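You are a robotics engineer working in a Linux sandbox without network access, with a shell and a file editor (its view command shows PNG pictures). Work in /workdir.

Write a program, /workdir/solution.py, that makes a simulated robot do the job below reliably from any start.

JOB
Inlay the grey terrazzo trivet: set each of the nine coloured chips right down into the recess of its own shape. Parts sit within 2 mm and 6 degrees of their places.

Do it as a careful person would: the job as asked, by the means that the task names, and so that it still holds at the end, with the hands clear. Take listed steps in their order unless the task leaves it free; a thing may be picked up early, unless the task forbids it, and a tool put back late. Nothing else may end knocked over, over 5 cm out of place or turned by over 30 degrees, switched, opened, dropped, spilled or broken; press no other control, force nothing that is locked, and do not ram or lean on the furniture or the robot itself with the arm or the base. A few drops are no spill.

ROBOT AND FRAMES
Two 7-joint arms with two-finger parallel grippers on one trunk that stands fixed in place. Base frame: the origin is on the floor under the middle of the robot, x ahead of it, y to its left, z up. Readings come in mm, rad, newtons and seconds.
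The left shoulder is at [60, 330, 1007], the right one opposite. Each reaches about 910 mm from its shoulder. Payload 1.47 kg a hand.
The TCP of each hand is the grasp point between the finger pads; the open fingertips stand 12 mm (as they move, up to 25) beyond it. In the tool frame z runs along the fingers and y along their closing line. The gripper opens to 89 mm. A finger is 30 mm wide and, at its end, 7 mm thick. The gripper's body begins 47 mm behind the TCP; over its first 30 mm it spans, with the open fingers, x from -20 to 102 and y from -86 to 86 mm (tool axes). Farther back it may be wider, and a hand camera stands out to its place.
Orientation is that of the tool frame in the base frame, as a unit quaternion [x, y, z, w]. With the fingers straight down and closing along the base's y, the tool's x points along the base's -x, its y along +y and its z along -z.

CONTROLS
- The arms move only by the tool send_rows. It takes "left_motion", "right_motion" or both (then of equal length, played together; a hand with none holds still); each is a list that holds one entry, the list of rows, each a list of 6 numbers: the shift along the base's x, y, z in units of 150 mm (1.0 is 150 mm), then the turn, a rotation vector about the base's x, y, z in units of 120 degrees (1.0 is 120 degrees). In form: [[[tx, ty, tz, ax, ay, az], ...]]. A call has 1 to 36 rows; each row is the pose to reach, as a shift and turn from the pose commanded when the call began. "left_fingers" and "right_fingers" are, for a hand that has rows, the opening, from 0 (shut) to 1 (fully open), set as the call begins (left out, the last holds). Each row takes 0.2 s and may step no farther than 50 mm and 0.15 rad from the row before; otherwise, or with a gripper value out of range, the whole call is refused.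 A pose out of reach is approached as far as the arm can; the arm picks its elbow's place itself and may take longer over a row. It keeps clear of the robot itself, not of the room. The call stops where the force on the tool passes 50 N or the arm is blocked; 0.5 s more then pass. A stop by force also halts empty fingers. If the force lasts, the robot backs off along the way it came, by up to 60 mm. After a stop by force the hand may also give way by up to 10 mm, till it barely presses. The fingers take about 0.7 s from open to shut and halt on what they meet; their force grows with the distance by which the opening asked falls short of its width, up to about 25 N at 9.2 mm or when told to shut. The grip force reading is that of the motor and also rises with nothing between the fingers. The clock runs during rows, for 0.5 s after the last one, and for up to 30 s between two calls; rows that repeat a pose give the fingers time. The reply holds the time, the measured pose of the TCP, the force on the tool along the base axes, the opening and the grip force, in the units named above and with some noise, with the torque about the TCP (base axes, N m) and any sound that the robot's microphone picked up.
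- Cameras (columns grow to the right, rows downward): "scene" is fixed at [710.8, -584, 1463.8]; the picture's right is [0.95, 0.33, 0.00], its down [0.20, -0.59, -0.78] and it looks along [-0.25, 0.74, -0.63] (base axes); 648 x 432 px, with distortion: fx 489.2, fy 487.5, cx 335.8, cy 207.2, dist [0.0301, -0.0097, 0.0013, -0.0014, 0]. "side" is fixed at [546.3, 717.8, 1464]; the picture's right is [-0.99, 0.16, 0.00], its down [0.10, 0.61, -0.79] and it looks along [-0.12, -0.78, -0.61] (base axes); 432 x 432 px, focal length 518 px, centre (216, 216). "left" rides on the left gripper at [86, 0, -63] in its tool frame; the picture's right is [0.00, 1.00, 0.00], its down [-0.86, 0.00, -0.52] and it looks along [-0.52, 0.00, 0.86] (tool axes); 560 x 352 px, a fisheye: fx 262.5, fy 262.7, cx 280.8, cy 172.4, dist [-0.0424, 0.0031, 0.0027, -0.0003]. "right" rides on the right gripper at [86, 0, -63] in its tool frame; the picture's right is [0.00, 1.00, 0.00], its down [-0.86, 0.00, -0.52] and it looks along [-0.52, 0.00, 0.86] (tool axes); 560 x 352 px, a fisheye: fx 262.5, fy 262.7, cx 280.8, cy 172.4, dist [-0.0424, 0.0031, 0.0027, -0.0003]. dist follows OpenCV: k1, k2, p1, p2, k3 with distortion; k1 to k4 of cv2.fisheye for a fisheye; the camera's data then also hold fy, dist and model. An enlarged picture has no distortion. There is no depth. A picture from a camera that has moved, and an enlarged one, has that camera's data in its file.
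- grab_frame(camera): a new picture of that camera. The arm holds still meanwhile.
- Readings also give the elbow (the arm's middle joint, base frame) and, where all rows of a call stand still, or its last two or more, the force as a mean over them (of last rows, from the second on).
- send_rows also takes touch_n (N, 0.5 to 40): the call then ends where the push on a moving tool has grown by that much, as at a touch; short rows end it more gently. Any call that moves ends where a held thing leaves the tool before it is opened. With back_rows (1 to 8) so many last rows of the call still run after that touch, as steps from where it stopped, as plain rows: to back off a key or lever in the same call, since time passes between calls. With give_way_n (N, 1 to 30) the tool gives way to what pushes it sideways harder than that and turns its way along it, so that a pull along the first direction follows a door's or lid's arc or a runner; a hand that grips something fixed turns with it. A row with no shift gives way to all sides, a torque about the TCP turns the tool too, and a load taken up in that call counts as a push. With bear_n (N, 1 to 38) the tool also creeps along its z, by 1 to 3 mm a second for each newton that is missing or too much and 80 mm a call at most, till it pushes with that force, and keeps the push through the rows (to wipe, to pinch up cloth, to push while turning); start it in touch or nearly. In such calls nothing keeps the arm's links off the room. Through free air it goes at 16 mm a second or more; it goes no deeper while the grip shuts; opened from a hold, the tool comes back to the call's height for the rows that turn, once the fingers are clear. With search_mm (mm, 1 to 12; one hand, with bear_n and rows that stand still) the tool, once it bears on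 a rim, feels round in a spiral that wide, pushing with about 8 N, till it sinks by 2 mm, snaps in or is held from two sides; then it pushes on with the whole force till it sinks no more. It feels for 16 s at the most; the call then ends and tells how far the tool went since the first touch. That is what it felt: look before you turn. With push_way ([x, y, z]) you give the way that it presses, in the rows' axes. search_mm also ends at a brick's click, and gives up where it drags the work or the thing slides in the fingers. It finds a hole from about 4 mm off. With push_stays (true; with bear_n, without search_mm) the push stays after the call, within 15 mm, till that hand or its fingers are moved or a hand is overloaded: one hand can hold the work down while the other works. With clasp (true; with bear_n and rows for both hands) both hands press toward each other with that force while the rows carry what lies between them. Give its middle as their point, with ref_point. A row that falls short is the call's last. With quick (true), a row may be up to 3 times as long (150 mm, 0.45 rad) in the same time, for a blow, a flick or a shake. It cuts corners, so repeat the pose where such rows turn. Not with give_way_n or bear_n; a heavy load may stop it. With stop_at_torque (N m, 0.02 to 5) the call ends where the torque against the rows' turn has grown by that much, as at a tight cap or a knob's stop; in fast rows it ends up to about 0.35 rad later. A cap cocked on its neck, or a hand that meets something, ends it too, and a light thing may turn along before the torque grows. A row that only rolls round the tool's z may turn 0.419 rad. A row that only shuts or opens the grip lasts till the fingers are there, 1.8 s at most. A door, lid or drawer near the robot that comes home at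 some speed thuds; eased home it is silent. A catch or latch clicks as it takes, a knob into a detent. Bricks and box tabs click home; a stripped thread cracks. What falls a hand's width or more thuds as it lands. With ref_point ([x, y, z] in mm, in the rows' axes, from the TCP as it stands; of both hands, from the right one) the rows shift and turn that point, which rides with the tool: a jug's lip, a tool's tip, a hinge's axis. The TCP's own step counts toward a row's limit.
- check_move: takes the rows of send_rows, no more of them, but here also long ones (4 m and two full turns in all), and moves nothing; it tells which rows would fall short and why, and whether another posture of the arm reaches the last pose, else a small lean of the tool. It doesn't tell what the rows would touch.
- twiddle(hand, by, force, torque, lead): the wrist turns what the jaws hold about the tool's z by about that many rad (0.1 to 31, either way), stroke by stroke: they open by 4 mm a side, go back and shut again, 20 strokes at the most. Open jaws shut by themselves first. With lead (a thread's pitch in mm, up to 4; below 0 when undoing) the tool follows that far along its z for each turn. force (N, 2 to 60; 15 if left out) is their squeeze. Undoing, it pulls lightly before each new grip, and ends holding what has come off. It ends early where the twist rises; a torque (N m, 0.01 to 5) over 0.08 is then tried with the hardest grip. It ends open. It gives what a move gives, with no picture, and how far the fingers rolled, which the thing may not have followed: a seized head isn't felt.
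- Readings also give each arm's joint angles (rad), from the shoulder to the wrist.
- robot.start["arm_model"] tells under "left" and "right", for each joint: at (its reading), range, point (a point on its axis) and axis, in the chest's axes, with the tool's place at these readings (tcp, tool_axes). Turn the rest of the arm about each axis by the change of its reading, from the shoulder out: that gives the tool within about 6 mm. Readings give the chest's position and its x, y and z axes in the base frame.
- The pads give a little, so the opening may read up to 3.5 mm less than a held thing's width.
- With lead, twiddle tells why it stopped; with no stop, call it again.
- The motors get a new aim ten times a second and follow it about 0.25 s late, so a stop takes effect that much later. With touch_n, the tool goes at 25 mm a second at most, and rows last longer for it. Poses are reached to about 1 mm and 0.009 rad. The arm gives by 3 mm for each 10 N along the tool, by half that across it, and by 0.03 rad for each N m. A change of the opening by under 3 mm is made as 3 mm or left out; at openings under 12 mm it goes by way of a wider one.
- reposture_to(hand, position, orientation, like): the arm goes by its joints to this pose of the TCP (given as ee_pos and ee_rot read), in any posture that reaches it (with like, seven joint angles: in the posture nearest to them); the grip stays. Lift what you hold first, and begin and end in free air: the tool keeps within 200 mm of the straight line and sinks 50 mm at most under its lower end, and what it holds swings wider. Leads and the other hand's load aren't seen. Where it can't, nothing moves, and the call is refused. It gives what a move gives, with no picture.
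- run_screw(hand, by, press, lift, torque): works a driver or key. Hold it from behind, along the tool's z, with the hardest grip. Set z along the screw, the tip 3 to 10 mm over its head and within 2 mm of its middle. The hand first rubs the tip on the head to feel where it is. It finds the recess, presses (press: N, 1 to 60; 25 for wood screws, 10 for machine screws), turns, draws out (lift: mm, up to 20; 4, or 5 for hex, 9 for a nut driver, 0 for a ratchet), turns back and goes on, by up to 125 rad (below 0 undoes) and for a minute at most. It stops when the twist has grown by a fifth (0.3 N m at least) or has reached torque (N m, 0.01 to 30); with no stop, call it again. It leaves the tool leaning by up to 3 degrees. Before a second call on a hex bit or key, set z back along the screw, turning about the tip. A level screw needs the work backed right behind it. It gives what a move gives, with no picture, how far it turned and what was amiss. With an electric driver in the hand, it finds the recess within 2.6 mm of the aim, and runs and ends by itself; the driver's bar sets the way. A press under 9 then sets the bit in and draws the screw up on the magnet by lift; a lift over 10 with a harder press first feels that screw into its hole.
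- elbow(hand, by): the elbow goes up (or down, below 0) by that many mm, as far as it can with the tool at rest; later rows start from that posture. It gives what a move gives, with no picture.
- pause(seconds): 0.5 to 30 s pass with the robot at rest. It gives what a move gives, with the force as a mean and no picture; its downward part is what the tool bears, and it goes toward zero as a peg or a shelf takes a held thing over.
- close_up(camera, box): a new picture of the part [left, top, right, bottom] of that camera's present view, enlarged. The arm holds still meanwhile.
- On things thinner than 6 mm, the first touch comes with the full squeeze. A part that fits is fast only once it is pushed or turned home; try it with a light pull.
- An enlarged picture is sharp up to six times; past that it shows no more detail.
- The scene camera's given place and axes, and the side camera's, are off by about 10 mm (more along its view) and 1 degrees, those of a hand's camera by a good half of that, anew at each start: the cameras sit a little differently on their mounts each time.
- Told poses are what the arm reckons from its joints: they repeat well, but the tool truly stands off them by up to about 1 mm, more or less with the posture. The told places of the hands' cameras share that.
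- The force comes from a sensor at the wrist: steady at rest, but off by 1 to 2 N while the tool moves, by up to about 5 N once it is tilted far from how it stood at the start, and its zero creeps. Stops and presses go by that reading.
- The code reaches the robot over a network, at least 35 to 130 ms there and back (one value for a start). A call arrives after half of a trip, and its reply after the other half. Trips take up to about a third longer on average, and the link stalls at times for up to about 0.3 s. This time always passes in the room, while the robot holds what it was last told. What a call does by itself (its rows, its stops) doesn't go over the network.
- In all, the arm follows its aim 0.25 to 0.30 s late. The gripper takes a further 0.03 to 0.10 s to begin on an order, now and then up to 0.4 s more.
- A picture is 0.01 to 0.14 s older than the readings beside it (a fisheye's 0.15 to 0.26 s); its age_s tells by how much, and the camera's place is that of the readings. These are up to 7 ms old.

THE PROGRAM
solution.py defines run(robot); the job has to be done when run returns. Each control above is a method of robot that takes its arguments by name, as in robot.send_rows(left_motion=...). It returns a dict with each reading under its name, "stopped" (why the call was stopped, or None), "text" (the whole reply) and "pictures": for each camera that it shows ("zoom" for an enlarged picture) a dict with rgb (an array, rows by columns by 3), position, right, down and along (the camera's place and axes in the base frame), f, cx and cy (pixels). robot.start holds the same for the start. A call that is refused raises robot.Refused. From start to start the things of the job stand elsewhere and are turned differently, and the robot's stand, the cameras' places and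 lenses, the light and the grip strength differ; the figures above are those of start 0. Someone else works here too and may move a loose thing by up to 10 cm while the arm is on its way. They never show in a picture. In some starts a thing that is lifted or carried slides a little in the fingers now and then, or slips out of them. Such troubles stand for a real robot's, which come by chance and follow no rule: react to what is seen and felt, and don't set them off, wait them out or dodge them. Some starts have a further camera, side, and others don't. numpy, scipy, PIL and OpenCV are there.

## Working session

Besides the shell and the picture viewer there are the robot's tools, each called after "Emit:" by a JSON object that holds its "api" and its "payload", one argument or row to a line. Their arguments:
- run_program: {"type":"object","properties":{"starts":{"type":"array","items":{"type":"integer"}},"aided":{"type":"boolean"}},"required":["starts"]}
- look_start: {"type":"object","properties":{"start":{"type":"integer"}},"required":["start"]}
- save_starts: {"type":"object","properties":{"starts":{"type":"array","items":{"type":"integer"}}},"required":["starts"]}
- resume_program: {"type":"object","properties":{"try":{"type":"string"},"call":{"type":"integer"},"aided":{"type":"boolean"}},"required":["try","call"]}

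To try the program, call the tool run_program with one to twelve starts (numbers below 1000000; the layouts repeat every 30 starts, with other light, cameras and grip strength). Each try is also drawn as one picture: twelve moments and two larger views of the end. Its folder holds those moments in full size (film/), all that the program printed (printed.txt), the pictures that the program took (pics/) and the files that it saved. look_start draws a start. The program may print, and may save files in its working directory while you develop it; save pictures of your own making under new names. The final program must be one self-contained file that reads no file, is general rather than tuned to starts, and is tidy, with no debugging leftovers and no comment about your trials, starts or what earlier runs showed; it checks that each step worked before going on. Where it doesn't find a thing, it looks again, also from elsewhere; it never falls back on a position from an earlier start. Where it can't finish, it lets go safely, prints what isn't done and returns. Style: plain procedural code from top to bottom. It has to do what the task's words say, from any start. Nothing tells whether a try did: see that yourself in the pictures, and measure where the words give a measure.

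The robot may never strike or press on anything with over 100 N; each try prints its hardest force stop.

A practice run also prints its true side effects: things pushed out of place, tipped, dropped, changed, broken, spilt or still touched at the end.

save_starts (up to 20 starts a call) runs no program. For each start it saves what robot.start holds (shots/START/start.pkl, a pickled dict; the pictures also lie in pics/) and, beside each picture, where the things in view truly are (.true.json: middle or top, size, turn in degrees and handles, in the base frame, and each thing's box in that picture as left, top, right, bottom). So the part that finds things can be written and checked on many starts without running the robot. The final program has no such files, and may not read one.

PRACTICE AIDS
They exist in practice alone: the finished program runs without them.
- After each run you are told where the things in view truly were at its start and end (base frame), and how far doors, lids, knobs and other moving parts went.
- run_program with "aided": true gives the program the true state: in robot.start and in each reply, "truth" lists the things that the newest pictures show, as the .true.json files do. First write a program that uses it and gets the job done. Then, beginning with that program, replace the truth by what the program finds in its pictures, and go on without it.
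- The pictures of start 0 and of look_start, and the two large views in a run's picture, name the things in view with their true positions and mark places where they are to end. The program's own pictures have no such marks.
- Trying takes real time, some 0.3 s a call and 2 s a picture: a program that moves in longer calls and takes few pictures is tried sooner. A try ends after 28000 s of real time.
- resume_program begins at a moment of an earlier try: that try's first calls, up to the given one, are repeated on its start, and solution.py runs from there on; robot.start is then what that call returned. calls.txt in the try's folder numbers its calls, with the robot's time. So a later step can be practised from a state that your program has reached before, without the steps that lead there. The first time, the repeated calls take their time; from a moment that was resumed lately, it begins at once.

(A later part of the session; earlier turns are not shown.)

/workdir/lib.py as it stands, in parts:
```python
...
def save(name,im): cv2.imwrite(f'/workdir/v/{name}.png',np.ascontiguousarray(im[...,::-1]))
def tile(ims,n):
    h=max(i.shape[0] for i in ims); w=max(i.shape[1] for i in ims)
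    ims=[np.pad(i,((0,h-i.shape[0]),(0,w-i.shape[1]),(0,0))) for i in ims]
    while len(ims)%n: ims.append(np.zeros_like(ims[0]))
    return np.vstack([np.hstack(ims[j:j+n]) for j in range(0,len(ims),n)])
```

```bash
cd /workdir; ls; cat src/a_base.py
```

```text
ba.pkl
ba.py
bacam.pkl
batcp.pkl
explore_head.py
lib.py
pics
plan0.py
recfit.py
runs
shapes.py
shots
solution.py
src
start0
v
"""Inlay the terrazzo trivet: set each of the nine chips down into its own recess.

The hand cameras are calibrated on the trivet.  Chips and recesses are measured by fitting
their outlines to enlarged pictures.  Each chip is gripped by two parallel sides, measured
again in the fingers, lowered into its recess by feel, and checked.  A chip that no single
grip can bring to its recess is first set down on a free spot of the table.
Lengths are in mm, angles in rad, and a pose is a 4 x 4 matrix.
"""
from types import SimpleNamespace

import cv2
import numpy as np
from scipy.optimize import least_squares
from scipy.spatial.transform import Rotation

# ---------------------------------------------------------------- the parts

# A chip's frame lies in the middle of its top face; its outline runs anticlockwise.
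OUTLINE = {
    "red": [(-23, -14), (23, -14), (9, 14), (-13, 14)],
    "yellow": [(20.5, 2), (4.5, 17), (-20.5, 17), (-15.5, -17), (14.5, -17)],
    "teal": [(-12, 11), (-24, -11), (12, -11), (24, 11)],
    "purple": [(20, -4), (12, 19), (-14, 19), (-20, 0), (-8, -19), (9, -19)],
    "orange": [(-20, -16), (20, -16), (20, 2), (-2, 16), (-20, 16)],
    "green": [(20, -12), (25, 0), (12, 12), (-21, 12), (-25, 3), (-16, -12)],
    "blue": [(-21, -15), (9, -15), (21, 15), (-21, 15)],
    "pink": [(22, 8), (17, 18), (-22, 18), (-5, -18), (5, -18)],
    "black": [(23, -1), (20, 13), (-15, 13), (-23, -13), (3, -13)],
}
OUTLINE = {name: np.array(corners, float) for name, corners in OUTLINE.items()}
HALF_TURN_FITS = ("teal",)

# The trivet's pattern: x, y and degrees of each recess, from the middle of its top face.
PATTERN = {
    "red": (63.2, 66.1, -70), "yellow": (63.7, 2.6, 25), "teal": (61.0, -60.7, 50),
    "purple": (-0.5, 60.3, -25), "orange": (-0.1, -1.6, -105), "green": (0.3, -61.0, -40),
    "blue": (-59.2, 61.3, 70), "pink": (-59.0, 4.6, 110), "black": (-62.4, -60.5, 10),
}

# Colours against neutral grey, as log(red / green) and log(blue / green).
TINT = {
    "red": (1.0, 0.0), "yellow": (0.22, -1.1), "teal": (-0.85, -0.07), "purple": (0.38, 0.7),
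    "orange": (0.5, -0.4), "green": (-0.5, -0.7), "blue": (-0.42, 0.6), "pink": (0.5, 0.17),
    "black": (0.0, 0.0), "cork": (0.28, -0.48),
}

CHIP_HEIGHT, BEVEL = 16.0, 0.4
TRIVET_HALF, TRIVET_HEIGHT = 96.0, 14.0
RECESS_DEPTH, CHAMFER, PLAY = 5.0, 1.1, 0.4

# ---------------------------------------------------------------- the robot

SIDE = {"left": 1, "right": -1}
SHOULDER = {hand: np.array([60.0, 330.0 * side, 1007.0]) for hand, side in SIDE.items()}
WRIST_BACK, WRIST_ASIDE = 246.8, 76.0   # the wrist's middle, seen from the TCP
STRETCH = 636.0                         # farthest that the wrist is taken from the shoulder
TURN_MARGIN = np.radians(30)            # kept from the ends of the last joint
FINGER_HALF, FINGER_THICK, FULL_OPENING = 15.0, 7.0, 88.8
MOUNT = np.array([[0, -0.8558, -0.5173, 86], [1, 0, 0, 0],
                  [0, -0.5173, 0.8558, -63], [0, 0, 0, 1.0]])   # a hand camera, as drawn


class Trouble(Exception):
    """A step did not work."""


# ---------------------------------------------------------------- geometry

def pose_of(position, rotation):
    pose = np.eye(4)
    pose[:3, :3], pose[:3, 3] = rotation.as_matrix(), position
    return pose


def flat_pose(x, y, z, yaw=0.0):
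    return pose_of([x, y, z], Rotation.from_euler("z", yaw))


def small_pose(change):
    return pose_of(change[:3], Rotation.from_rotvec(change[3:6]))


def change_of(pose):
    return np.r_[pose[:3, 3], Rotation.from_matrix(pose[:3, :3]).as_rotvec()]


def yaw_of(pose):
    return np.arctan2(pose[1, 0], pose[0, 0])


def wrap(angle):
    return (angle + np.pi) % (2 * np.pi) - np.pi


def place(pose, points):
    """Points of a thing's own frame in the outer frame; flat points count as at height 0."""
    points = np.asarray(points, float)
    return points @ pose[:3, :points.shape[-1]].T + pose[:3, 3]


def at_height(outline, z):
    return np.c_[outline, np.full(len(outline), z)]


def rectangle(x0, x1, y0, y1):
    return np.array([(x0, y0), (x1, y0), (x1, y1), (x0, y1)], float)


def sides_of(outline):
    """Outward normals of an anticlockwise outline's sides, and their distances from 0."""
    along = np.roll(outline, -1, 0) - outline
    normals = np.c_[along[:, 1], -along[:, 0]] / np.linalg.norm(along, axis=1)[:, None]
    return normals, (normals * outline).sum(1)


def grown(outline, by):
    normals, _ = sides_of(outline)
    before = np.roll(normals, 1, 0)
    return outline + by * (normals + before) / (1 + (normals * before).sum(1))[:, None]


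def gap_between(one, other):
    """Free distance between two convex outlines; below 0 where they overlap."""
    gaps = []
    for a, b in ((one, other), (other, one)):
        normals, distances = sides_of(a[:, :2])
        gaps.append(((b[:, :2] @ normals.T).min(0) - distances).max())
    return max(gaps)


def recess_pose(name, z=0.0):
    x, y, degrees = PATTERN[name]
    return flat_pose(x, y, z, np.radians(degrees))


def seat_pose(job, name):
    """The pose of a chip that lies right down in its recess."""
    return job.trivet @ recess_pose(name, CHIP_HEIGHT - RECESS_DEPTH)


def chip_corners(name):
    full, inner = OUTLINE[name], grown(OUTLINE[name], -BEVEL)
    return np.vstack([at_height(inner, 0), at_height(full, -BEVEL),
                      at_height(full, BEVEL - CHIP_HEIGHT), at_height(inner, -CHIP_HEIGHT)])


def table_height(job):
    return job.trivet[2, 3] - TRIVET_HEIGHT


# ---------------------------------------------------------------- moving an arm

def tool_rotation(yaw, lean):
    """Fingers down, then leant about the closing line toward the camera's side, and turned."""
    return Rotation.from_euler("ZY", [yaw, lean + np.pi])


def fingertip_length(opening):
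    """How far the fingertips stand beyond the TCP; they swing on 55 mm links."""
    return np.sqrt(55.0 ** 2 - (opening / 2 - 8.9) ** 2) - 30.0


def stretch(hand, position, rotation):
    x, y, z = rotation.apply(SHOULDER[hand] - position, inverse=True)
    return np.hypot(np.hypot(x, y) - WRIST_ASIDE, z + WRIST_BACK)


def within_reach(hand, position, rotation):
    """The position, drawn level toward the shoulder as far as needed."""
    position = np.array(position, float)
    for _ in range(200):
        if stretch(hand, position, rotation) <= STRETCH + 4:
            break
        position[:2] += 0.004 * (SHOULDER[hand] - position)[:2]
    return position


def bearing(hand, position):
    return np.arctan2(position[1] - SHOULDER[hand][1], position[0] - SHOULDER[hand][0])


def wrist_turn(hand, position, yaw):
    """How far the last joint stands from the end of its one turn, for a tool at this yaw."""
    return SIDE[hand] * (yaw - bearing(hand, position)) % (2 * np.pi)


def yaw_at_turn(hand, position, turn):
    return bearing(hand, position) + SIDE[hand] * turn


def can_reach(hand, position, yaw, lean):
    return (abs(wrist_turn(hand, position, yaw) - np.pi) < np.pi - TURN_MARGIN
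            and stretch(hand, position, tool_rotation(yaw, lean)) < STRETCH)


def new_arm(start, hand):
    position = np.array(start[hand + "_ee_pos"], float)
    rotation = Rotation.from_quat(start[hand + "_ee_rot"])
    closing = rotation.apply([0, 1, 0])
    about = yaw_at_turn(hand, position, start[hand + "_joint angles"][6] + np.pi)
    yaw = about + wrap(np.arctan2(-closing[0], closing[1]) - about)
    return SimpleNamespace(
        hand=hand, aim=position.copy(), aim_rotation=rotation, yaw=yaw, lean=0.0,
        position=position, rotation=rotation, opening=start[hand + "_grip_width"],
        force=np.zeros(3), lens=start["pictures"][hand], mount=MOUNT.copy(), grey=np.zeros(2),
        top=None, parked=False, held=None)


def send(job, arm, poses, opening=None, **options):
    """Play (position, rotation) pairs as one call; tells whether it ran to its end."""
    rows = [np.r_[(position - arm.aim) / 150,
                  (rotation * arm.aim_rotation.inv()).as_rotvec() / np.radians(120)].tolist()
            for position, rotation in poses]
    options[arm.hand + "_motion"] = [rows]
    if opening is not None:
        options[arm.hand + "_fingers"] = float(np.clip(opening / FULL_OPENING, 0, 1))
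    reply = job.robot.send_rows(**options)
    arm.position = np.array(reply[arm.hand + "_ee_pos"], float)
    arm.rotation = Rotation.from_quat(reply[arm.hand + "_ee_rot"])
    arm.opening = reply[arm.hand + "_grip_width"]
    arm.force = np.array(reply[arm.hand + "_force"], float)
    ended = not reply["stopped"] and "out of reach" not in reply["text"]
    if ended:
        # The readings scatter about the commanded pose, so they correct it only by a share.
        position, rotation = poses[-1]
        miss = (arm.rotation * rotation.inv()).as_rotvec()
        arm.aim = position + 0.2 * (arm.position - position)
        arm.aim_rotation = Rotation.from_rotvec(0.2 * miss) * rotation
    else:
        arm.aim, arm.aim_rotation = arm.position.copy(), arm.rotation
        closing = arm.rotation.apply([0, 1, 0])
        arm.yaw += wrap(np.arctan2(-closing[0], closing[1]) - arm.yaw)
        arm.lean = -(tool_rotation(arm.yaw, 0).inv() * arm.rotation).as_rotvec()[1] * -1
    return ended


def move(job, arm, position, yaw=None, lean=None, step=40.0, opening=None, **options):
    """Go in a line, within reach and the way round that the wrist allows."""
    yaw = arm.yaw if yaw is None else yaw_at_turn(
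        arm.hand, position, wrist_turn(arm.hand, position, yaw))
    lean = arm.lean if lean is None else lean
    begin, end = np.r_[arm.aim, arm.yaw, arm.lean], np.r_[position, yaw, lean]
    askew = (arm.aim_rotation * tool_rotation(arm.yaw, arm.lean).inv()).as_rotvec()
    count = 1 + int(max(np.linalg.norm((end - begin)[:3]) / step,
                        (np.linalg.norm((end - begin)[3:]) + np.linalg.norm(askew)) / 0.12))
    shares = np.arange(1, count + 1) / count
    per_call = 18 if abs(yaw - arm.yaw) > 2.4 else 33
    arm.parked = False
    for first in range(0, count, per_call):
        poses = []
        for share in shares[first:first + per_call]:
            way = begin + share * (end - begin)
            rotation = Rotation.from_rotvec((1 - share) * askew) * tool_rotation(*way[3:])
            poses.append((within_reach(arm.hand, way[:3], rotation), rotation))
        if share == 1:
            poses += [poses[-1]] * 2
        arm.yaw, arm.lean = way[3:]
        if not send(job, arm, poses, opening if first == 0 else None, **options):
            return False
    return True


def set_fingers(job, arm, opening):
    send(job, arm, [(arm.aim, arm.aim_rotation)] * 5, opening)


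def travel_height(job, arm, lean):
    """TCP height at which the fingertips and a held chip pass over the parts."""
    return table_height(job) + 56 + 25 * np.cos(lean) + 25 * abs(np.sin(lean))


def travel(job, arm, position, yaw, lean, opening=None):
    """Rise clear of the parts, then go to a pose above them."""
    clear = travel_height(job, arm, arm.lean)
    if arm.aim[2] < clear - 3:
        move(job, arm, [*arm.aim[:2], clear], step=15)
    position = [*position[:2], max(position[2], travel_height(job, arm, lean))]
    if not move(job, arm, position, yaw, lean, step=30, opening=opening):
        raise Trouble(f"the {arm.hand} hand was stopped on its way")


def park(job, arm):
    """Take a hand up and back, out of the other's way."""
    if arm.parked:
        return
    home = SHOULDER[arm.hand] + [340, 130 * SIDE[arm.hand], 90]
    if arm.aim[2] < home[2] - 60:
        move(job, arm, [*arm.aim[:2], home[2] - 60], step=25)
    move(job, arm, home, yaw_at_turn(arm.hand, home, np.radians(150)), 0.0)
    arm.parked = True


def take_arm(job, hand):
    """Make room for this hand, and return it."""
    for other in job.arms.values():
        if other.hand != hand:
            park(job, other)
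    arm = job.arms[hand]
    if job.trivet is not None and arm.top is not None:
        job.trivet[2, 3] = arm.top
    return arm
```

```bash
cd /workdir; cat src/b_vision.py; cat src/t_survey.py; cat src/dev.py
```

```text
# ---------------------------------------------------------------- pictures

def look(job, arm, points):
    """An enlarged picture of the hand camera that shows these points."""
    lens = arm.lens
    camera = pose_of(arm.position, arm.rotation) @ arm.mount
    rays = place(np.linalg.inv(camera), points)
    aside = np.linalg.norm(rays[:, :2], axis=1) + 1e-9
    angle = np.minimum(np.arctan2(aside, rays[:, 2]), 0.72)
    radius = angle * np.polyval([*lens["dist"][3::-1], 1], angle ** 2)
    pixels = lens["f"] * rays[:, :2] * (radius / aside)[:, None] + [lens["cx"], lens["cy"]]
    size = np.array(lens["rgb"].shape[1::-1])
    middle = (pixels.min(0) + pixels.max(0)) / 2
    half = np.maximum(np.ptp(pixels, axis=0) / 2, 45)
    box = np.r_[np.maximum(middle - half, 0), np.minimum(middle + half, size)]
    picture = job.robot.close_up(camera=arm.hand, box=[int(v) for v in box])["pictures"]["zoom"]
    # The picture's axes give the tool's orientation more finely than the readings do.
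    axes = np.array([picture["right"], picture["down"], picture["along"]]).T
    tool = pose_of(arm.position, Rotation.from_matrix(axes @ MOUNT[:3, :3].T))
    logs = np.log(cv2.GaussianBlur(picture["rgb"].astype(np.float32), (0, 0), 0.8) + 6)
    view = SimpleNamespace(
        tool=tool, camera=tool @ arm.mount, f=picture["f"],
        centre=np.array([picture["cx"], picture["cy"]]), light=logs.mean(2),
        tint=(logs[..., ::2] - logs[..., 1:2] - arm.grey).astype(np.float32),
        hidden=np.zeros(logs.shape[:2], np.uint8))
    hide_fingers(view, arm.opening)
    return view


def project(view, points, camera=None):
    rays = place(np.linalg.inv(view.camera if camera is None else camera), points)
    return view.f * rays[..., :2] / np.maximum(rays[..., 2:], 1.0) + view.centre


def sample(image, pixels, outside=0):
    pixels = np.asarray(pixels, np.float32)
    grid = pixels.reshape(len(pixels), -1, 2)
    values = cv2.remap(image, grid[..., 0], grid[..., 1], cv2.INTER_LINEAR,
                       borderValue=(outside,) * 4)
    return values.reshape(pixels.shape[:-1] + image.shape[2:])


def cover(image, pixels, value=1):
    hull = cv2.convexHull(np.round(16 * np.clip(pixels, -2e4, 2e4)).astype(np.int32))
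    return cv2.fillConvexPoly(image, hull, value, shift=4)


def hide_fingers(view, opening):
    tip, inner = fingertip_length(opening), opening / 2 - 1.5
    for side in (1, -1):
        for outer, end in ((inner + FINGER_THICK + 3, tip + 1.5), (inner + 18, tip - 16),
                           (inner + 50, tip - 32)):
            base = rectangle(-FINGER_HALF - 2, FINGER_HALF + 2, side * inner, side * outer)
            block = np.vstack([at_height(base, end), at_height(base, -40)])
            cover(view.hidden, project(view, place(view.tool, block)))


def chip_pixels(view, name, pose, margin=0.0):
    outline = grown(OUTLINE[name], margin)
    block = np.vstack([at_height(outline, margin), at_height(outline, -CHIP_HEIGHT)])
    return project(view, place(pose, block))


def square_about(point, half):
    return place(flat_pose(*point), rectangle(-half, half, -half, half))


def from_above(view, image, pose, half, pitch, outside=0):
    """The picture laid flat on a pose's plane: columns along its x, rows along its y."""
    ticks = np.arange(-round(half / pitch), round(half / pitch) + 1) * pitch
    return sample(image, project(view, place(pose, np.dstack(np.meshgrid(ticks, ticks)))), outside)


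def unlikeness(view, name):
    """A picture that is near 0 in this chip's colour and near 1 on neutral things."""
    if name == "black":
        strength = np.linalg.norm(view.tint, axis=2)
        return view.light + 1.5 * np.clip(strength - 0.25, 0, 0.5)
    tint = np.array(TINT[name], np.float32)
    along = view.tint @ tint / (tint @ tint)
    across = view.tint @ (tint[::-1] * np.float32([1, -1])) / (tint @ tint)
    off_hue = np.maximum(abs(across) / np.maximum(along, 0.7) - 0.12, 0)
    return np.minimum(np.hypot(np.maximum(1 - along / 0.75, 0), 3 * off_hue), 1.3)


# ---------------------------------------------------------------- fitting outlines

def find_edges(view, image, pose, loops, reach):
    """Points along the loops, each with the steepest outward rise of the picture near it."""
    points, normals = [], []
    for loop in loops:
        corners = project(view, place(pose, loop))
        for i in range(len(loop)):
            length = np.linalg.norm(loop[i] - loop[i - 1])
            way = corners[i] - corners[i - 1]
            if length < 3.5 or np.linalg.norm(way) < 6:
                continue
            normal = np.array([way[1], -way[0]]) / np.linalg.norm(way)
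            normal *= np.sign(normal @ (corners[i] - corners.mean(0)))
            for share in np.linspace(1.5 / length, 1 - 1.5 / length, int(length / 2) + 1):
                points.append(loop[i - 1] + share * (loop[i] - loop[i - 1]))
                normals.append(normal)
    points, normals = np.array(points).reshape(-1, 3), np.array(normals).reshape(-1, 2)
    pixels = project(view, place(pose, points))
    scale = view.f / np.maximum(place(np.linalg.inv(view.camera) @ pose, points)[:, 2], 1.0)
    edges = SimpleNamespace(points=points, normals=normals, scale=scale, pixels=pixels,
                            rise=np.zeros(len(points)), seen=np.zeros(len(points), bool))
    if len(points) == 0:
        return edges
    pitch = max(0.5 / np.median(scale), reach / 24)
    span = max(3, round(0.25 / pitch))
    ticks = np.arange(-round(reach / pitch) - span, round(reach / pitch) + span + 1) * pitch
    across = (normals * scale[:, None])[:, None, None]
    grid = (pixels[:, None, None] + ticks[:, None, None] * across
            + np.linspace(-1, 1, 7)[:, None] * across[..., ::-1] * [1, -1])
    profile = sample(image, grid).mean(2)
    kernel = np.sign(np.arange(-span, span + 1, dtype=np.float32))[None] / span
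    rise = cv2.filter2D(profile, -1, kernel)[:, span:-span]
    blind = (sample(view.hidden, grid, 1).max(2) > 0).astype(np.uint8)
    blind = cv2.dilate(blind, np.ones((1, 2 * span + 1), np.uint8))[:, span:-span] > 0
    ticks = ticks[span:-span]
    rise[blind] = 0
    best = (rise * np.exp(-0.5 * (ticks / reach) ** 2)).argmax(1)
    edges.rise = rise[np.arange(len(points)), best]
    near = abs(np.arange(len(ticks)) - best[:, None]) <= span
    weights = np.maximum(rise - 0.6 * edges.rise[:, None], 0) * near + 1e-9
    edges.pixels = pixels + normals * (scale * (weights @ ticks) / weights.sum(1))[:, None]
    edges.seen = ~blind[:, len(ticks) // 2]
    return edges


def edge_misses(view, edges, pose, camera=None):
    """How far the edges found lie outside those of the thing at this pose."""
    pixels = project(view, place(pose, edges.points), camera)
    return ((edges.pixels - pixels) * edges.normals).sum(1) / edges.scale


def fit_outline(sights, loops_from, expected, spread, reaches, begin=None):
    """Fit a thing's pose to (view, picture) pairs; spread says how far it may be from expected.

    loops_from(eye) gives its outlines as seen from that point of its own frame.
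    Returns the pose, the share of the outline in view that agrees, and the edges found.
    """
    change = np.zeros(6) if begin is None else change_of(np.linalg.inv(expected) @ begin)
    for reach in reaches:
        pose = expected @ small_pose(change)
        found = [find_edges(view, image, pose,
                            loops_from(place(np.linalg.inv(pose), view.camera[:3, 3])), reach)
                 for view, image in sights]
        seen = np.concatenate([edges.seen for edges in found])
        if seen.sum() < 15:
            return SimpleNamespace(pose=pose, agreement=0.0, length=0.0, edges=found)

        def misses_at(trial):
            return np.concatenate([edge_misses(view, edges, expected @ small_pose(trial))
                                   for (view, _), edges in zip(sights, found)])

        misses = misses_at(change)
        slopes = np.array([misses_at(change + 1e-4 * unit) - misses for unit in np.eye(6)]).T / 1e-4
        rise = np.concatenate([edges.rise for edges in found])
        trust = seen * np.clip(rise / 0.2, 0, 1) * 1000 / seen.sum()
        stiffness, step = np.diag(1 / np.square(spread)), np.zeros(6)
        for width in np.geomspace(reach, reach / 5, 6):
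            weights = trust / (1 + ((misses + slopes @ step) / width) ** 2) ** 2
            step = np.linalg.solve(slopes.T * weights @ slopes + stiffness,
                                   -slopes.T * weights @ misses - stiffness @ change)
        change += step
    tolerance = np.concatenate([np.maximum(0.3, 0.8 / edges.scale) for edges in found])
    agrees = seen & (rise > 0.08) & (abs(misses_at(change)) < tolerance)
    for edges, part in zip(found, np.split(agrees, np.cumsum([len(e.seen) for e in found])[:-1])):
        edges.agrees = part
    return SimpleNamespace(pose=expected @ small_pose(change), agreement=agrees.sum() / seen.sum(),
                           length=2.0 * agrees.sum(), edges=found)


# ---------------------------------------------------------------- the trivet

def floor_loops(names, eye):
    """The part of each recess's cork floor that is seen from the eye, drawn on the top face."""
    loops = []
    for name in names:
        outline, floor = place(recess_pose(name), OUTLINE[name])[:, :2], None
        for wider, depth in ((PLAY + CHAMFER, 0), (PLAY, CHAMFER), (PLAY, RECESS_DEPTH)):
            rim = grown(outline, wider)
            rim = np.float32(rim + (eye[:2] - rim) * depth / (eye[2] + depth))
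            floor = rim if floor is None else cv2.intersectConvexConvex(floor, rim)[1]
            if floor is None:
                break
        else:
            loops.append(at_height(floor.reshape(-1, 2), 0))
    return loops


def fit_trivet(job, view, expected, spread, reaches):
    """Fit the trivet's pose to the cork floors of its empty recesses."""
    empty = [name for name in PATTERN if name not in job.seated]
    shown = SimpleNamespace(**{**vars(view), "hidden": view.hidden.copy()})
    for name in job.seated:
        cover(shown.hidden, chip_pixels(view, name, expected @ recess_pose(
            name, CHIP_HEIGHT - RECESS_DEPTH), 1.0))
    image = view.tint[..., 1] - view.tint[..., 0]
    return fit_outline([(shown, image)], lambda eye: floor_loops(empty, eye),
                       expected, spread, reaches)


def match_trivet(job, view, middle, half, heights, yaws):
    """The pose within half of the middle at which the pattern matches the picture best."""
    pitch, size = 2.0, 45
    pattern = np.zeros((2 * size + 1, 2 * size + 1, 2), np.float32)
    for name in PATTERN:
        cover(pattern, place(recess_pose(name), OUTLINE[name])[:, :2] / pitch + size,
              TINT[name if name in job.seated else "cork"])
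    tint = cv2.GaussianBlur(view.tint, (0, 0), 1.5) * (view.hidden == 0)[..., None]
    best = (-1.0, None)
    for z in heights:
        for yaw in yaws:
            plane = flat_pose(middle[0], middle[1], z, yaw)
            flat = from_above(view, tint, plane, half + size * pitch, pitch)
            flat += np.random.default_rng(0).normal(0, 0.03, flat.shape).astype(np.float32)
            scores = cv2.matchTemplate(flat, pattern, cv2.TM_CCOEFF_NORMED)
            _, score, _, spot = cv2.minMaxLoc(scores)
            if score > best[0]:
                best = (score, plane @ flat_pose(*(np.array(spot) - len(scores) // 2) * pitch, 0))
    return best


def aim_camera(arm, point, distance, turn, lean):
    """The TCP position and yaw from which the camera looks at a point."""
    yaw = yaw_at_turn(arm.hand, point, turn)
    ahead = place(MOUNT, [0, 0, distance])
    return np.asarray(point) - tool_rotation(yaw, lean).apply(ahead), yaw


def look_down(job, arm, point, distance, half):
    """A picture from straight above of a square about the point."""
    lean = np.radians(31)
    position, yaw = aim_camera(arm, point, distance, np.pi, lean)
    if job.trivet is None:
        move(job, arm, position, yaw, lean, opening=FULL_OPENING)
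    else:
        travel(job, arm, position, yaw, lean, FULL_OPENING)
    return look(job, arm, square_about(point, half))


def find_trivet(job):
    """Search the bench in front of the robot for the trivet, at any height and turn."""
    level = SHOULDER["left"][2] - 150
    for hand, x, y in (("right", 620, 0), ("left", 620, 150), ("right", 620, -200),
                       ("left", 620, 350), ("right", 620, -400)):
        view = look_down(job, take_arm(job, hand), [x, y, level], 380, 240)
        _, pose = match_trivet(job, view, [x, y], 170, level + np.arange(-100, 101, 25),
                               np.radians(np.arange(0, 360, 6)))
        score, pose = match_trivet(job, view, pose[:3, 3], 30, pose[2, 3] + np.arange(-18, 19, 6),
                                   yaw_of(pose) + np.radians(np.arange(-4, 5, 2)))
        fit = fit_trivet(job, view, pose, [20, 20, 20, 0.02, 0.02, 0.2], (5, 3, 2, 2))
        if score > 0.5 and fit.agreement > 0.6:
            job.trivet = flat_pose(*fit.pose[:3, 3], yaw_of(fit.pose))
            return
    raise Trouble("the trivet was not found")


def calibrate(job, arm):
    """Find how the camera truly sits on the hand, from views of the trivet all round."""
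    sights = []
    for turn, lean in ((45, -10), (110, 10), (180, 31), (180, 0), (250, 10), (315, -10)):
        middle, lean = job.trivet[:3, 3], np.radians(lean)
        position, yaw = aim_camera(arm, middle, 200, np.radians(turn), lean)
        travel(job, arm, position, yaw, lean, FULL_OPENING)
        view = look(job, arm, square_about(middle, 85))
        _, pose = match_trivet(job, view, middle, 35, middle[2] + np.array([-10, 0, 10]),
                               yaw_of(job.trivet) + np.radians([-3, 0, 3]))
        fit = fit_trivet(job, view, pose, [20, 20, 20, 0.05, 0.05, 0.2], (6, 4, 2, 1.2, 1.2))
        if fit.agreement > 0.7 and fit.length > 250:
            sights.append((view, fit.edges[0]))
    if len(sights) < 5:
        return False

    def misses(changes):
        trivet, mount = job.trivet @ small_pose(changes[6:]), MOUNT @ small_pose(changes[:6])
        return [edge_misses(view, edges, trivet, view.tool @ mount)[edges.agrees]
                / np.sqrt(edges.agrees.sum()) for view, edges in sights]

    def residuals(changes):
        return np.concatenate([*misses(changes), changes[9:11] * 50])

    changes = least_squares(residuals, np.zeros(12), x_scale="jac").x
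    if max(np.linalg.norm(part) for part in misses(changes)) > 0.9:
        return False
    trivet = job.trivet @ small_pose(changes[6:])
    job.trivet = flat_pose(*trivet[:3, 3], yaw_of(trivet))
    arm.mount, arm.top = MOUNT @ small_pose(changes[:6]), trivet[2, 3]
    greys = []
    for view, _ in sights:
        view.camera = view.tool @ arm.mount
        tint = from_above(view, view.tint, job.trivet, 88, 2.0)
        greys.append(tint[from_above(view, view.hidden, job.trivet, 88, 2.0, 1) == 0])
    greys = np.vstack(greys)
    warmth = greys[:, 0] - greys[:, 1]
    arm.grey = arm.grey + np.median(greys[warmth < np.percentile(warmth, 65)], axis=0)
    return True


# ---------------------------------------------------------------- the chips

def chip_loops(name, eye):
    """The chip's silhouette as seen from the eye."""
    corners = chip_corners(name)
    rays = corners - eye
    along = -eye / np.linalg.norm(eye)
    flat = rays @ np.linalg.svd(along[None])[2][1:].T / (rays @ along)[:, None]
    return [corners[cv2.convexHull(np.float32(1000 * flat), returnPoints=False).ravel()]]


def chip_image(view, name, pose):
    """The picture in which this chip's edges rise; black is judged against its own level."""
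    image = unlikeness(view, name)
    if name == "black":
        inside = cover(np.zeros_like(view.hidden), chip_pixels(view, name, pose, -3)) > view.hidden
        if inside.any():
            image = np.clip(image - np.median(image[inside]), 0.1, 0.9)
    return image


def fit_chip(views, name, expected, spread, reaches, begin=None):
    sights = [(view, chip_image(view, name, expected if begin is None else begin))
              for view in views]
    return fit_outline(sights, lambda eye: chip_loops(name, eye), expected, spread, reaches, begin)


def match_chip(view, name, point):
    """The best fit of a level chip whose top lies near the point, at any turn."""
    pitch, size = 1.0, 42
    plane = flat_pose(*point)
    image = chip_image(view, name, plane)
    image = np.where(view.hidden > 0, np.float32(image.max()), cv2.GaussianBlur(image, (0, 0), 1.5))
    flat = from_above(view, image, plane, size + 14, pitch, float(image.max()))
    eye = view.camera[:3, 3] - point
    trials = []
    for yaw in np.radians(np.arange(0, 360, 6)):
        corners = place(flat_pose(0, 0, 0, yaw), chip_corners(name))
        shadow = corners[:, :2] + (eye - corners)[:, :2] * corners[:, 2:] / (corners[:, 2:] - eye[2])
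        inside = cover(np.zeros((2 * size + 1,) * 2, np.float32), shadow / pitch + size)
        ring = cv2.dilate(inside, np.ones((3, 3)), iterations=4) - inside
        rim = inside - cv2.erode(inside, np.ones((3, 3)), iterations=4)
        kernel = ring / ring.sum() - 0.7 * rim / rim.sum() - 0.3 * inside / inside.sum()
        scores = cv2.matchTemplate(flat, kernel, cv2.TM_CCORR)
        _, score, _, spot = cv2.minMaxLoc(scores)
        trials.append((score, yaw, (np.array(spot) - len(scores) // 2) * pitch))
    peaks = [trial for i, trial in enumerate(trials)
             if trial[0] >= max(trials[i - 1][0], trials[(i + 1) % len(trials)][0])]
    fits = [fit_chip([view], name, plane @ flat_pose(*shift, 0, yaw),
                     [10, 10, 0.5, 0.003, 0.003, 0.3], (3, 2, 1.2, 1.2))
            for _, yaw, shift in sorted(peaks, key=lambda trial: -trial[0])[:4]]
    return max(fits, key=lambda fit: fit.agreement * (fit.length > 60))


def likely_spots(view, name, middle, half):
    """The few points about the middle where a patch of this chip's colour and size lies."""
    pitch = 2.0
    image = unlikeness(view, name)
    flat = from_above(view, image, flat_pose(*middle), half, pitch)
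    shown = np.float32(from_above(view, view.hidden, flat_pose(*middle), half, pitch, 1) == 0)
    radius = np.hypot(*np.mgrid[-20:21, -20:21]) * pitch
    means, shares = [], []
    for part in (radius < 11, (radius > 29) & (radius < 38)):
        kernel = np.float32(part) / part.sum()
        shares.append(cv2.filter2D(shown, -1, kernel))
        means.append(cv2.filter2D(flat * shown, -1, kernel) / np.maximum(shares[-1], 0.3))
    contrast = (means[1] - means[0]) * (shares[0] > 0.7)
    spots = []
    for _ in range(4):
        _, score, _, spot = cv2.minMaxLoc(contrast)
        if score < 0.3:
            break
        spots.append(middle + np.r_[(np.array(spot) - len(flat) // 2) * pitch, 0])
        cv2.circle(contrast, spot, 14, 0, -1)
    return spots

def run(robot):
    job = SimpleNamespace(robot=robot, trivet=None, seated=set(), chips={},
                          arms={hand: new_arm(robot.start, hand) for hand in SIDE})
    find_trivet(job)
    print('trivet', job.trivet[:3,3], np.degrees(yaw_of(job.trivet)))
    for hand in ('right','left'):
        arm = take_arm(job, hand)
        print('cal', calibrate(job, arm), change_of(np.linalg.inv(MOUNT)@arm.mount).round(4), job.trivet[:3,3].round(2), np.degrees(yaw_of(job.trivet)).round(2), arm.grey)
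        middle = place(job.trivet, [20, 215*SIDE[hand], 2])
        view = look_down(job, arm, middle, 330, 150)
        T={t['name']:t for t in robot.start['truth']}
        for name in OUTLINE:
            for spot in likely_spots(view, name, middle, 170):
                fit = match_chip(view, name, spot)
                print(name, fit.pose[:3,3].round(1), np.degrees(yaw_of(fit.pose)).round(1), round(fit.agreement,2), fit.length)
        for name in OUTLINE:
            t=T.get(name+' chip')
            if t and (t['centre'][1]-job.trivet[1,3])*SIDE[hand]>0:
                p=np.array(t['centre']); yaw=np.radians(t['yaw'])
                if not can_reach(hand,p,yaw,0): yaw+=np.pi
                if not can_reach(hand,p,yaw,0): continue
                travel(job,arm,p,yaw,0,opening=50)
                view=look(job,arm,square_about(p+[0,0,8],42))
                fit=match_chip(view,name,p+[0,0,8])
                print('close',name, (fit.pose[:3,3]-p).round(1), np.degrees(wrap(yaw_of(fit.pose)-np.radians(t['yaw']))).round(1), round(fit.agreement,2), fit.length)


import pickle as _pickle, time as _time
class _Rec:
    def __init__(s,robot): s._r=robot; s.start=robot.start; s.Refused=robot.Refused; s.log=[]
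    def __getattr__(s,n):
        def f(**k):
            r=getattr(s._r,n)(**k); s.log.append((n,k,r)); return r
        return f
_run=run
def run(robot):
    rec=_Rec(robot)
    try: _run(rec)
    finally:
        for n,k,r in rec.log:
            for p in r.get('pictures',{}).values():
                p['rgb']=cv2.imencode('.jpg',p['rgb'],[1,98,cv2.IMWRITE_JPEG_SAMPLING_FACTOR,cv2.IMWRITE_JPEG_SAMPLING_FACTOR_444])[1] if 0 else p['rgb']
        _pickle.dump((robot.start,rec.log),open('log.pkl','wb'))
```

```bash
cd /workdir; cat lib.py; cat runs/006_start0/printed.txt; ls runs/006_start0/pics; cat runs/006_start0/calls.txt | head -70; cat shots/0/pics/000_scene.true.json | head -c 3000
```

```text
import numpy as np, cv2, pickle, json, glob
from scipy.spatial.transform import Rotation as Rot
def camR(c): 
    M=np.array([c['right'],c['down'],c['along']],float).T
    u,_,v=np.linalg.svd(M); return u@v
def project(c,P,R=None,t=None):
    R=camR(c) if R is None else R; t=np.asarray(c['position']) if t is None else t
    q=(np.asarray(P,float)-t)@R
    z=np.maximum(q[...,2],1e-6); x=q[...,0]/z; y=q[...,1]/z
    m=c.get('model'); d=c.get('dist')
    if m=='fisheye':
        r=np.hypot(x,y)+1e-12; th=np.arctan(r); t2=th*th
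        s=th*(1+t2*(d[0]+t2*(d[1]+t2*(d[2]+t2*d[3]))))/r; x=x*s;y=y*s
    elif m=='radial':
        r2=x*x+y*y; s=1+r2*(d[0]+r2*(d[1]+r2*d[4]))
        x,y=x*s+2*d[2]*x*y+d[3]*(r2+2*x*x), y*s+d[2]*(r2+2*y*y)+2*d[3]*x*y
    return np.stack([c['f']*x+c['cx'],c.get('fy',c['f'])*y+c['cy']],-1)
def ortho(c,centre,half,z,res,yaw=0,R=None,t=None):
    n=int(2*half/res); g=(np.arange(n)-(n-1)/2)*res
    X,Y=np.meshgrid(-g,-g,indexing='ij')
    cs,sn=np.cos(yaw),np.sin(yaw)
    P=np.stack([centre[0]+cs*X-sn*Y,centre[1]+sn*X+cs*Y,np.full_like(X,z)],-1)
    uv=project(c,P,R,t).astype(np.float32)
    return cv2.remap(c['rgb'],uv[...,0],uv[...,1],cv2.INTER_CUBIC)
def truth(i):
    T={}
    for f in glob.glob(f'/workdir/shots/{i}/pics/*.true.json'):
        for t in json.load(open(f))['things']: T[t['name']]=t
    return T
def save(name,im): cv2.imwrite(f'/workdir/v/{name}.png',np.ascontiguousarray(im[...,::-1]))
def tile(ims,n):
    h=max(i.shape[0] for i in ims); w=max(i.shape[1] for i in ims)
    ims=[np.pad(i,((0,h-i.shape[0]),(0,w-i.shape[1]),(0,0))) for i in ims]
    while len(ims)%n: ims.append(np.zeros_like(ims[0]))
    return np.vstack([np.hstack(ims[j:j+n]) for j in range(0,len(ims),n)])
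trivet [611.95540414  45.38125965 861.6824078 ] -0.2212368260608912
cal True [-5.3866e+00  6.5918e+00 -1.7937e+00  1.9800e-02  2.0000e-03 -1.2800e-02] [609.46  50.26 864.16] 0.58 [ 0.0471069  -0.04971331]
red [ 558.9 -105.5  865.6] -85.8 0.82 110.0
yellow [ 755.9 -164.4  866.2] -70.0 0.21 36.0
yellow [663.4  -5.3 866.2] 132.9 0.32 54.0
yellow [549.  -15.3 866.2] 177.5 0.3 42.0
yellow [609.4  -6.3 866.2] 173.3 0.39 66.0
purple [ 669.6 -181.3  865.5] 105.7 0.97 132.0
orange [ 707.3 -100.6  866.2] -101.9 0.85 136.0
orange [ 707.2 -100.7  866.3] -101.7 0.94 150.0
orange [ 451.1 -198.6  866.2] -179.7 0.51 84.0
orange [ 467.9 -158.5  866.2] -143.3 0.14 24.0
green [ 786.1 -158.5  866.2] -89.4 0.41 68.0
green [ 786.3 -179.3  866.2] -89.5 0.3 50.0
blue [ 529.7 -187.1  865.5] -141.0 0.99 156.0
black [ 457.6 -127.9  866.2] 90.0 0.2 32.0
black [ 457.3 -108.2  866.2] -89.5 0.33 40.0
black [ 452.7 -175.5  866.2] -162.6 0.29 48.0
black [ 612.3 -115.7  866.2] 96.6 0.39 52.0
close red [-0.4  0.1  7.8] 0.3 1.0 166.0
close purple [-0.2  1.1  7. ] -0.1 1.0 168.0
close orange [-0.5  0.6  8.2] 0.8 1.0 176.0
close blue [-1.2 -0.6  7.3] 0.4 0.94 164.0
close black [-0.2  0.5  8.1] 1.2 0.46 76.0
cal True [ 1.2229  1.5216  4.5606  0.0072  0.0047 -0.0208] [609.94  50.06 864.17] 0.83 [ 0.08161669 -0.06913378]
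red [680.8 235.5 866.2] -78.0 0.63 84.0
yellow [595.3 229.4 865.9] 62.2 0.97 132.0
yellow [668.7 113.2 866.2] 54.9 0.23 36.0
yellow [612.4 105.6 866.2] 155.8 0.58 66.0
yellow [567.5 121.4 866.2] 89.9 0.0 0.0
teal [618.8 293.2 865.5] 160.5 1.0 128.0
orange [474.3 272.6 866.2] 111.9 0.12 22.0
orange [798.9 307.2 866.2] 42.9 0.23 24.0
orange [677.8 113.1 866.2] -69.5 0.4 62.0
green [518.6 274.3 866. ] 171.3 0.82 134.0
blue [767.8 413.3 866.2] 12.9 0.0 0.0
pink [684.5 236.9 866.2] 102.0 0.74 100.0
black [457.9 179.6 866.2] -89.3 0.37 38.0
black [457.6 205.6 866.2] -89.5 0.39 38.0
black [463.2 229.8 866.2] -110.9 0.04 4.0
black [525.5 244.2 866.2] -38.1 0.33 54.0
close yellow [0.9 1.3 7.1] 1.6 1.0 168.0
close teal [-0.9  1.1  7.2] -179.3 1.0 160.0
close green [-0.3  0.2  7.6] 0.8 1.0 164.0
close pink [0.2 0.  8.4] 0.9 0.92 154.0
000_left.json
000_left.png
000_right.json
000_right.png
000_scene.json
000_scene.png
000_side.json
000_side.png
007_zoom.json
007_zoom.png
011_zoom.json
011_zoom.png
013_zoom.json
013_zoom.png
016_zoom.json
016_zoom.png
019_zoom.json
019_zoom.png
021_zoom.json
021_zoom.png
024_zoom.json
024_zoom.png
027_zoom.json
027_zoom.png
030_zoom.json
030_zoom.png
034_zoom.json
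034_zoom.png
038_zoom.json
038_zoom.png
040_zoom.json
040_zoom.png
043_zoom.json
043_zoom.png
050_zoom.json
050_zoom.png
052_zoom.json
052_zoom.png
055_zoom.json
055_zoom.png
057_zoom.json
057_zoom.png
060_zoom.json
060_zoom.png
062_zoom.json
062_zoom.png
065_zoom.json
065_zoom.png
068_zoom.json
068_zoom.png
070_zoom.json
070_zoom.png
073_zoom.json
073_zoom.png
075_zoom.json
075_zoom.png
1 4.2 s send_rows
2 6.6 s send_rows
3 10.8 s send_rows
4 12.9 s send_rows
5 12.9 s close_up
6 21.2 s send_rows
7 23.0 s send_rows
8 23.1 s close_up
9 26.2 s send_rows
10 26.3 s close_up
11 29.6 s send_rows
12 29.7 s close_up
13 31.8 s send_rows
14 31.9 s close_up
15 35.1 s send_rows
16 35.2 s close_up
17 38.3 s send_rows
18 38.4 s close_up
19 43.4 s send_rows
20 43.4 s close_up
21 48.6 s send_rows
22 48.7 s close_up
23 53.0 s send_rows
24 55.5 s send_rows
25 55.5 s close_up
26 59.9 s send_rows
27 61.7 s send_rows
28 61.8 s close_up
29 64.4 s send_rows
30 64.5 s close_up
31 69.0 s send_rows
32 69.1 s close_up
33 71.3 s send_rows
34 74.7 s send_rows
35 78.9 s send_rows
36 80.9 s send_rows
37 81.0 s close_up
38 84.1 s send_rows
39 84.2 s close_up
40 87.5 s send_rows
41 87.6 s close_up
42 89.7 s send_rows
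43 89.7 s close_up
44 93.0 s send_rows
45 93.1 s close_up
46 96.2 s send_rows
47 96.3 s close_up
48 101.1 s send_rows
49 101.1 s close_up
50 107.0 s send_rows
51 107.1 s close_up
52 111.2 s send_rows
53 111.3 s close_up
54 113.2 s send_rows
55 113.3 s close_up
56 116.6 s send_rows
57 116.7 s close_up
{"time_s": 0.0, "things": [{"name": "grey terrazzo trivet", "centre": [610.0, 50.0, 857.0], "size": [192.0, 192.0, 14.0], "yaw": -90.0, "tilt": 0, "foot_top_z": [850.0, 864.0], "box": [343, 198, 471, 294]}, {"name": "red chip", "centre": [559.0, -105.0, 858.0], "size": [46.0, 28.0, 16.0], "yaw": -86.0, "tilt": 0, "foot_top_z": [850.0, 866.0], "box": [343, 280, 366, 306]}, {"name": "yellow chip", "centre": [595.0, 231.0, 858.0], "size": [41.0, 34.0, 16.0], "yaw": 61.0, "tilt": 0, "foot_top_z": [850.0, 866.0], "box": [410, 176, 434, 193]}, {"name": "teal chip", "centre": [619.0, 294.0, 858.0], "size": [48.0, 22.0, 16.0], "yaw": -20.0, "tilt": 0, "foot_top_z": [850.0, 866.0], "box": [428, 163, 453, 177]}, {"name": "purple chip", "centre": [669.0, -181.0, 858.0], "size": [40.0, 38.0, 16.0], "yaw": 106.0, "tilt": 0, "foot_top_z": [850.0, 866.0], "box": [398, 339, 427, 370]}, {"name": "orange chip", "centre": [708.0, -101.0, 858.0], "size": [40.0, 32.0, 16.0], "yaw": -103.0, "tilt": 0, "foot_top_z": [850.0, 866.0], "box": [434, 302, 465, 331]}, {"name": "green chip", "centre": [519.0, 277.0, 858.0], "size": [50.0, 24.0, 16.0], "yaw": 171.0, "tilt": 0, "foot_top_z": [850.0, 866.0], "box": [383, 157, 404, 173]}, {"name": "blue chip", "centre": [530.0, -186.0, 858.0], "size": [42.0, 30.0, 16.0], "yaw": -140.0, "tilt": 0, "foot_top_z": [850.0, 866.0], "box": [309, 315, 337, 344]}, {"name": "pink chip", "centre": [684.0, 237.0, 858.0], "size": [44.0, 36.0, 16.0], "yaw": 102.0, "tilt":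 0, "foot_top_z": [850.0, 866.0], "box": [457, 181, 477, 199]}, {"name": "black chip", "centre": [616.0, -114.0, 858.0], "size": [46.0, 26.0, 16.0], "yaw": 109.0, "tilt": 0, "foot_top_z": [850.0, 866.0], "box": [380, 294, 399, 324]}]}
```

View /workdir/start0/pics/000_scene.png

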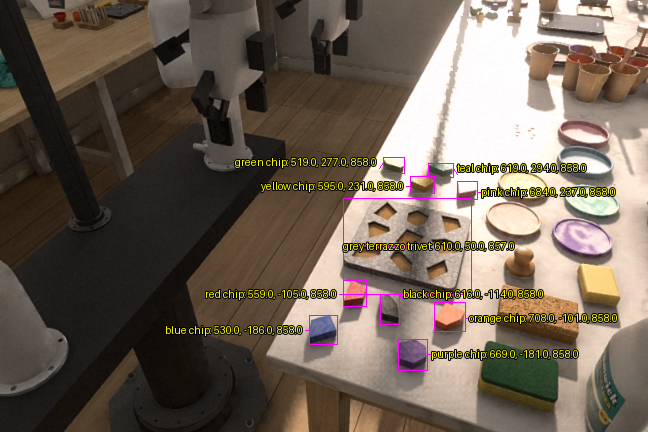

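```bash
cd /workdir; python3 -c "
from lib import *
ims=[cv2.imread(f'runs/006_start0/pics/{n:03d}_zoom.png')[...,::-1] for n in (27,43,30,38)]
save('t',tile(ims,2))"
```

```text
(no output)
```

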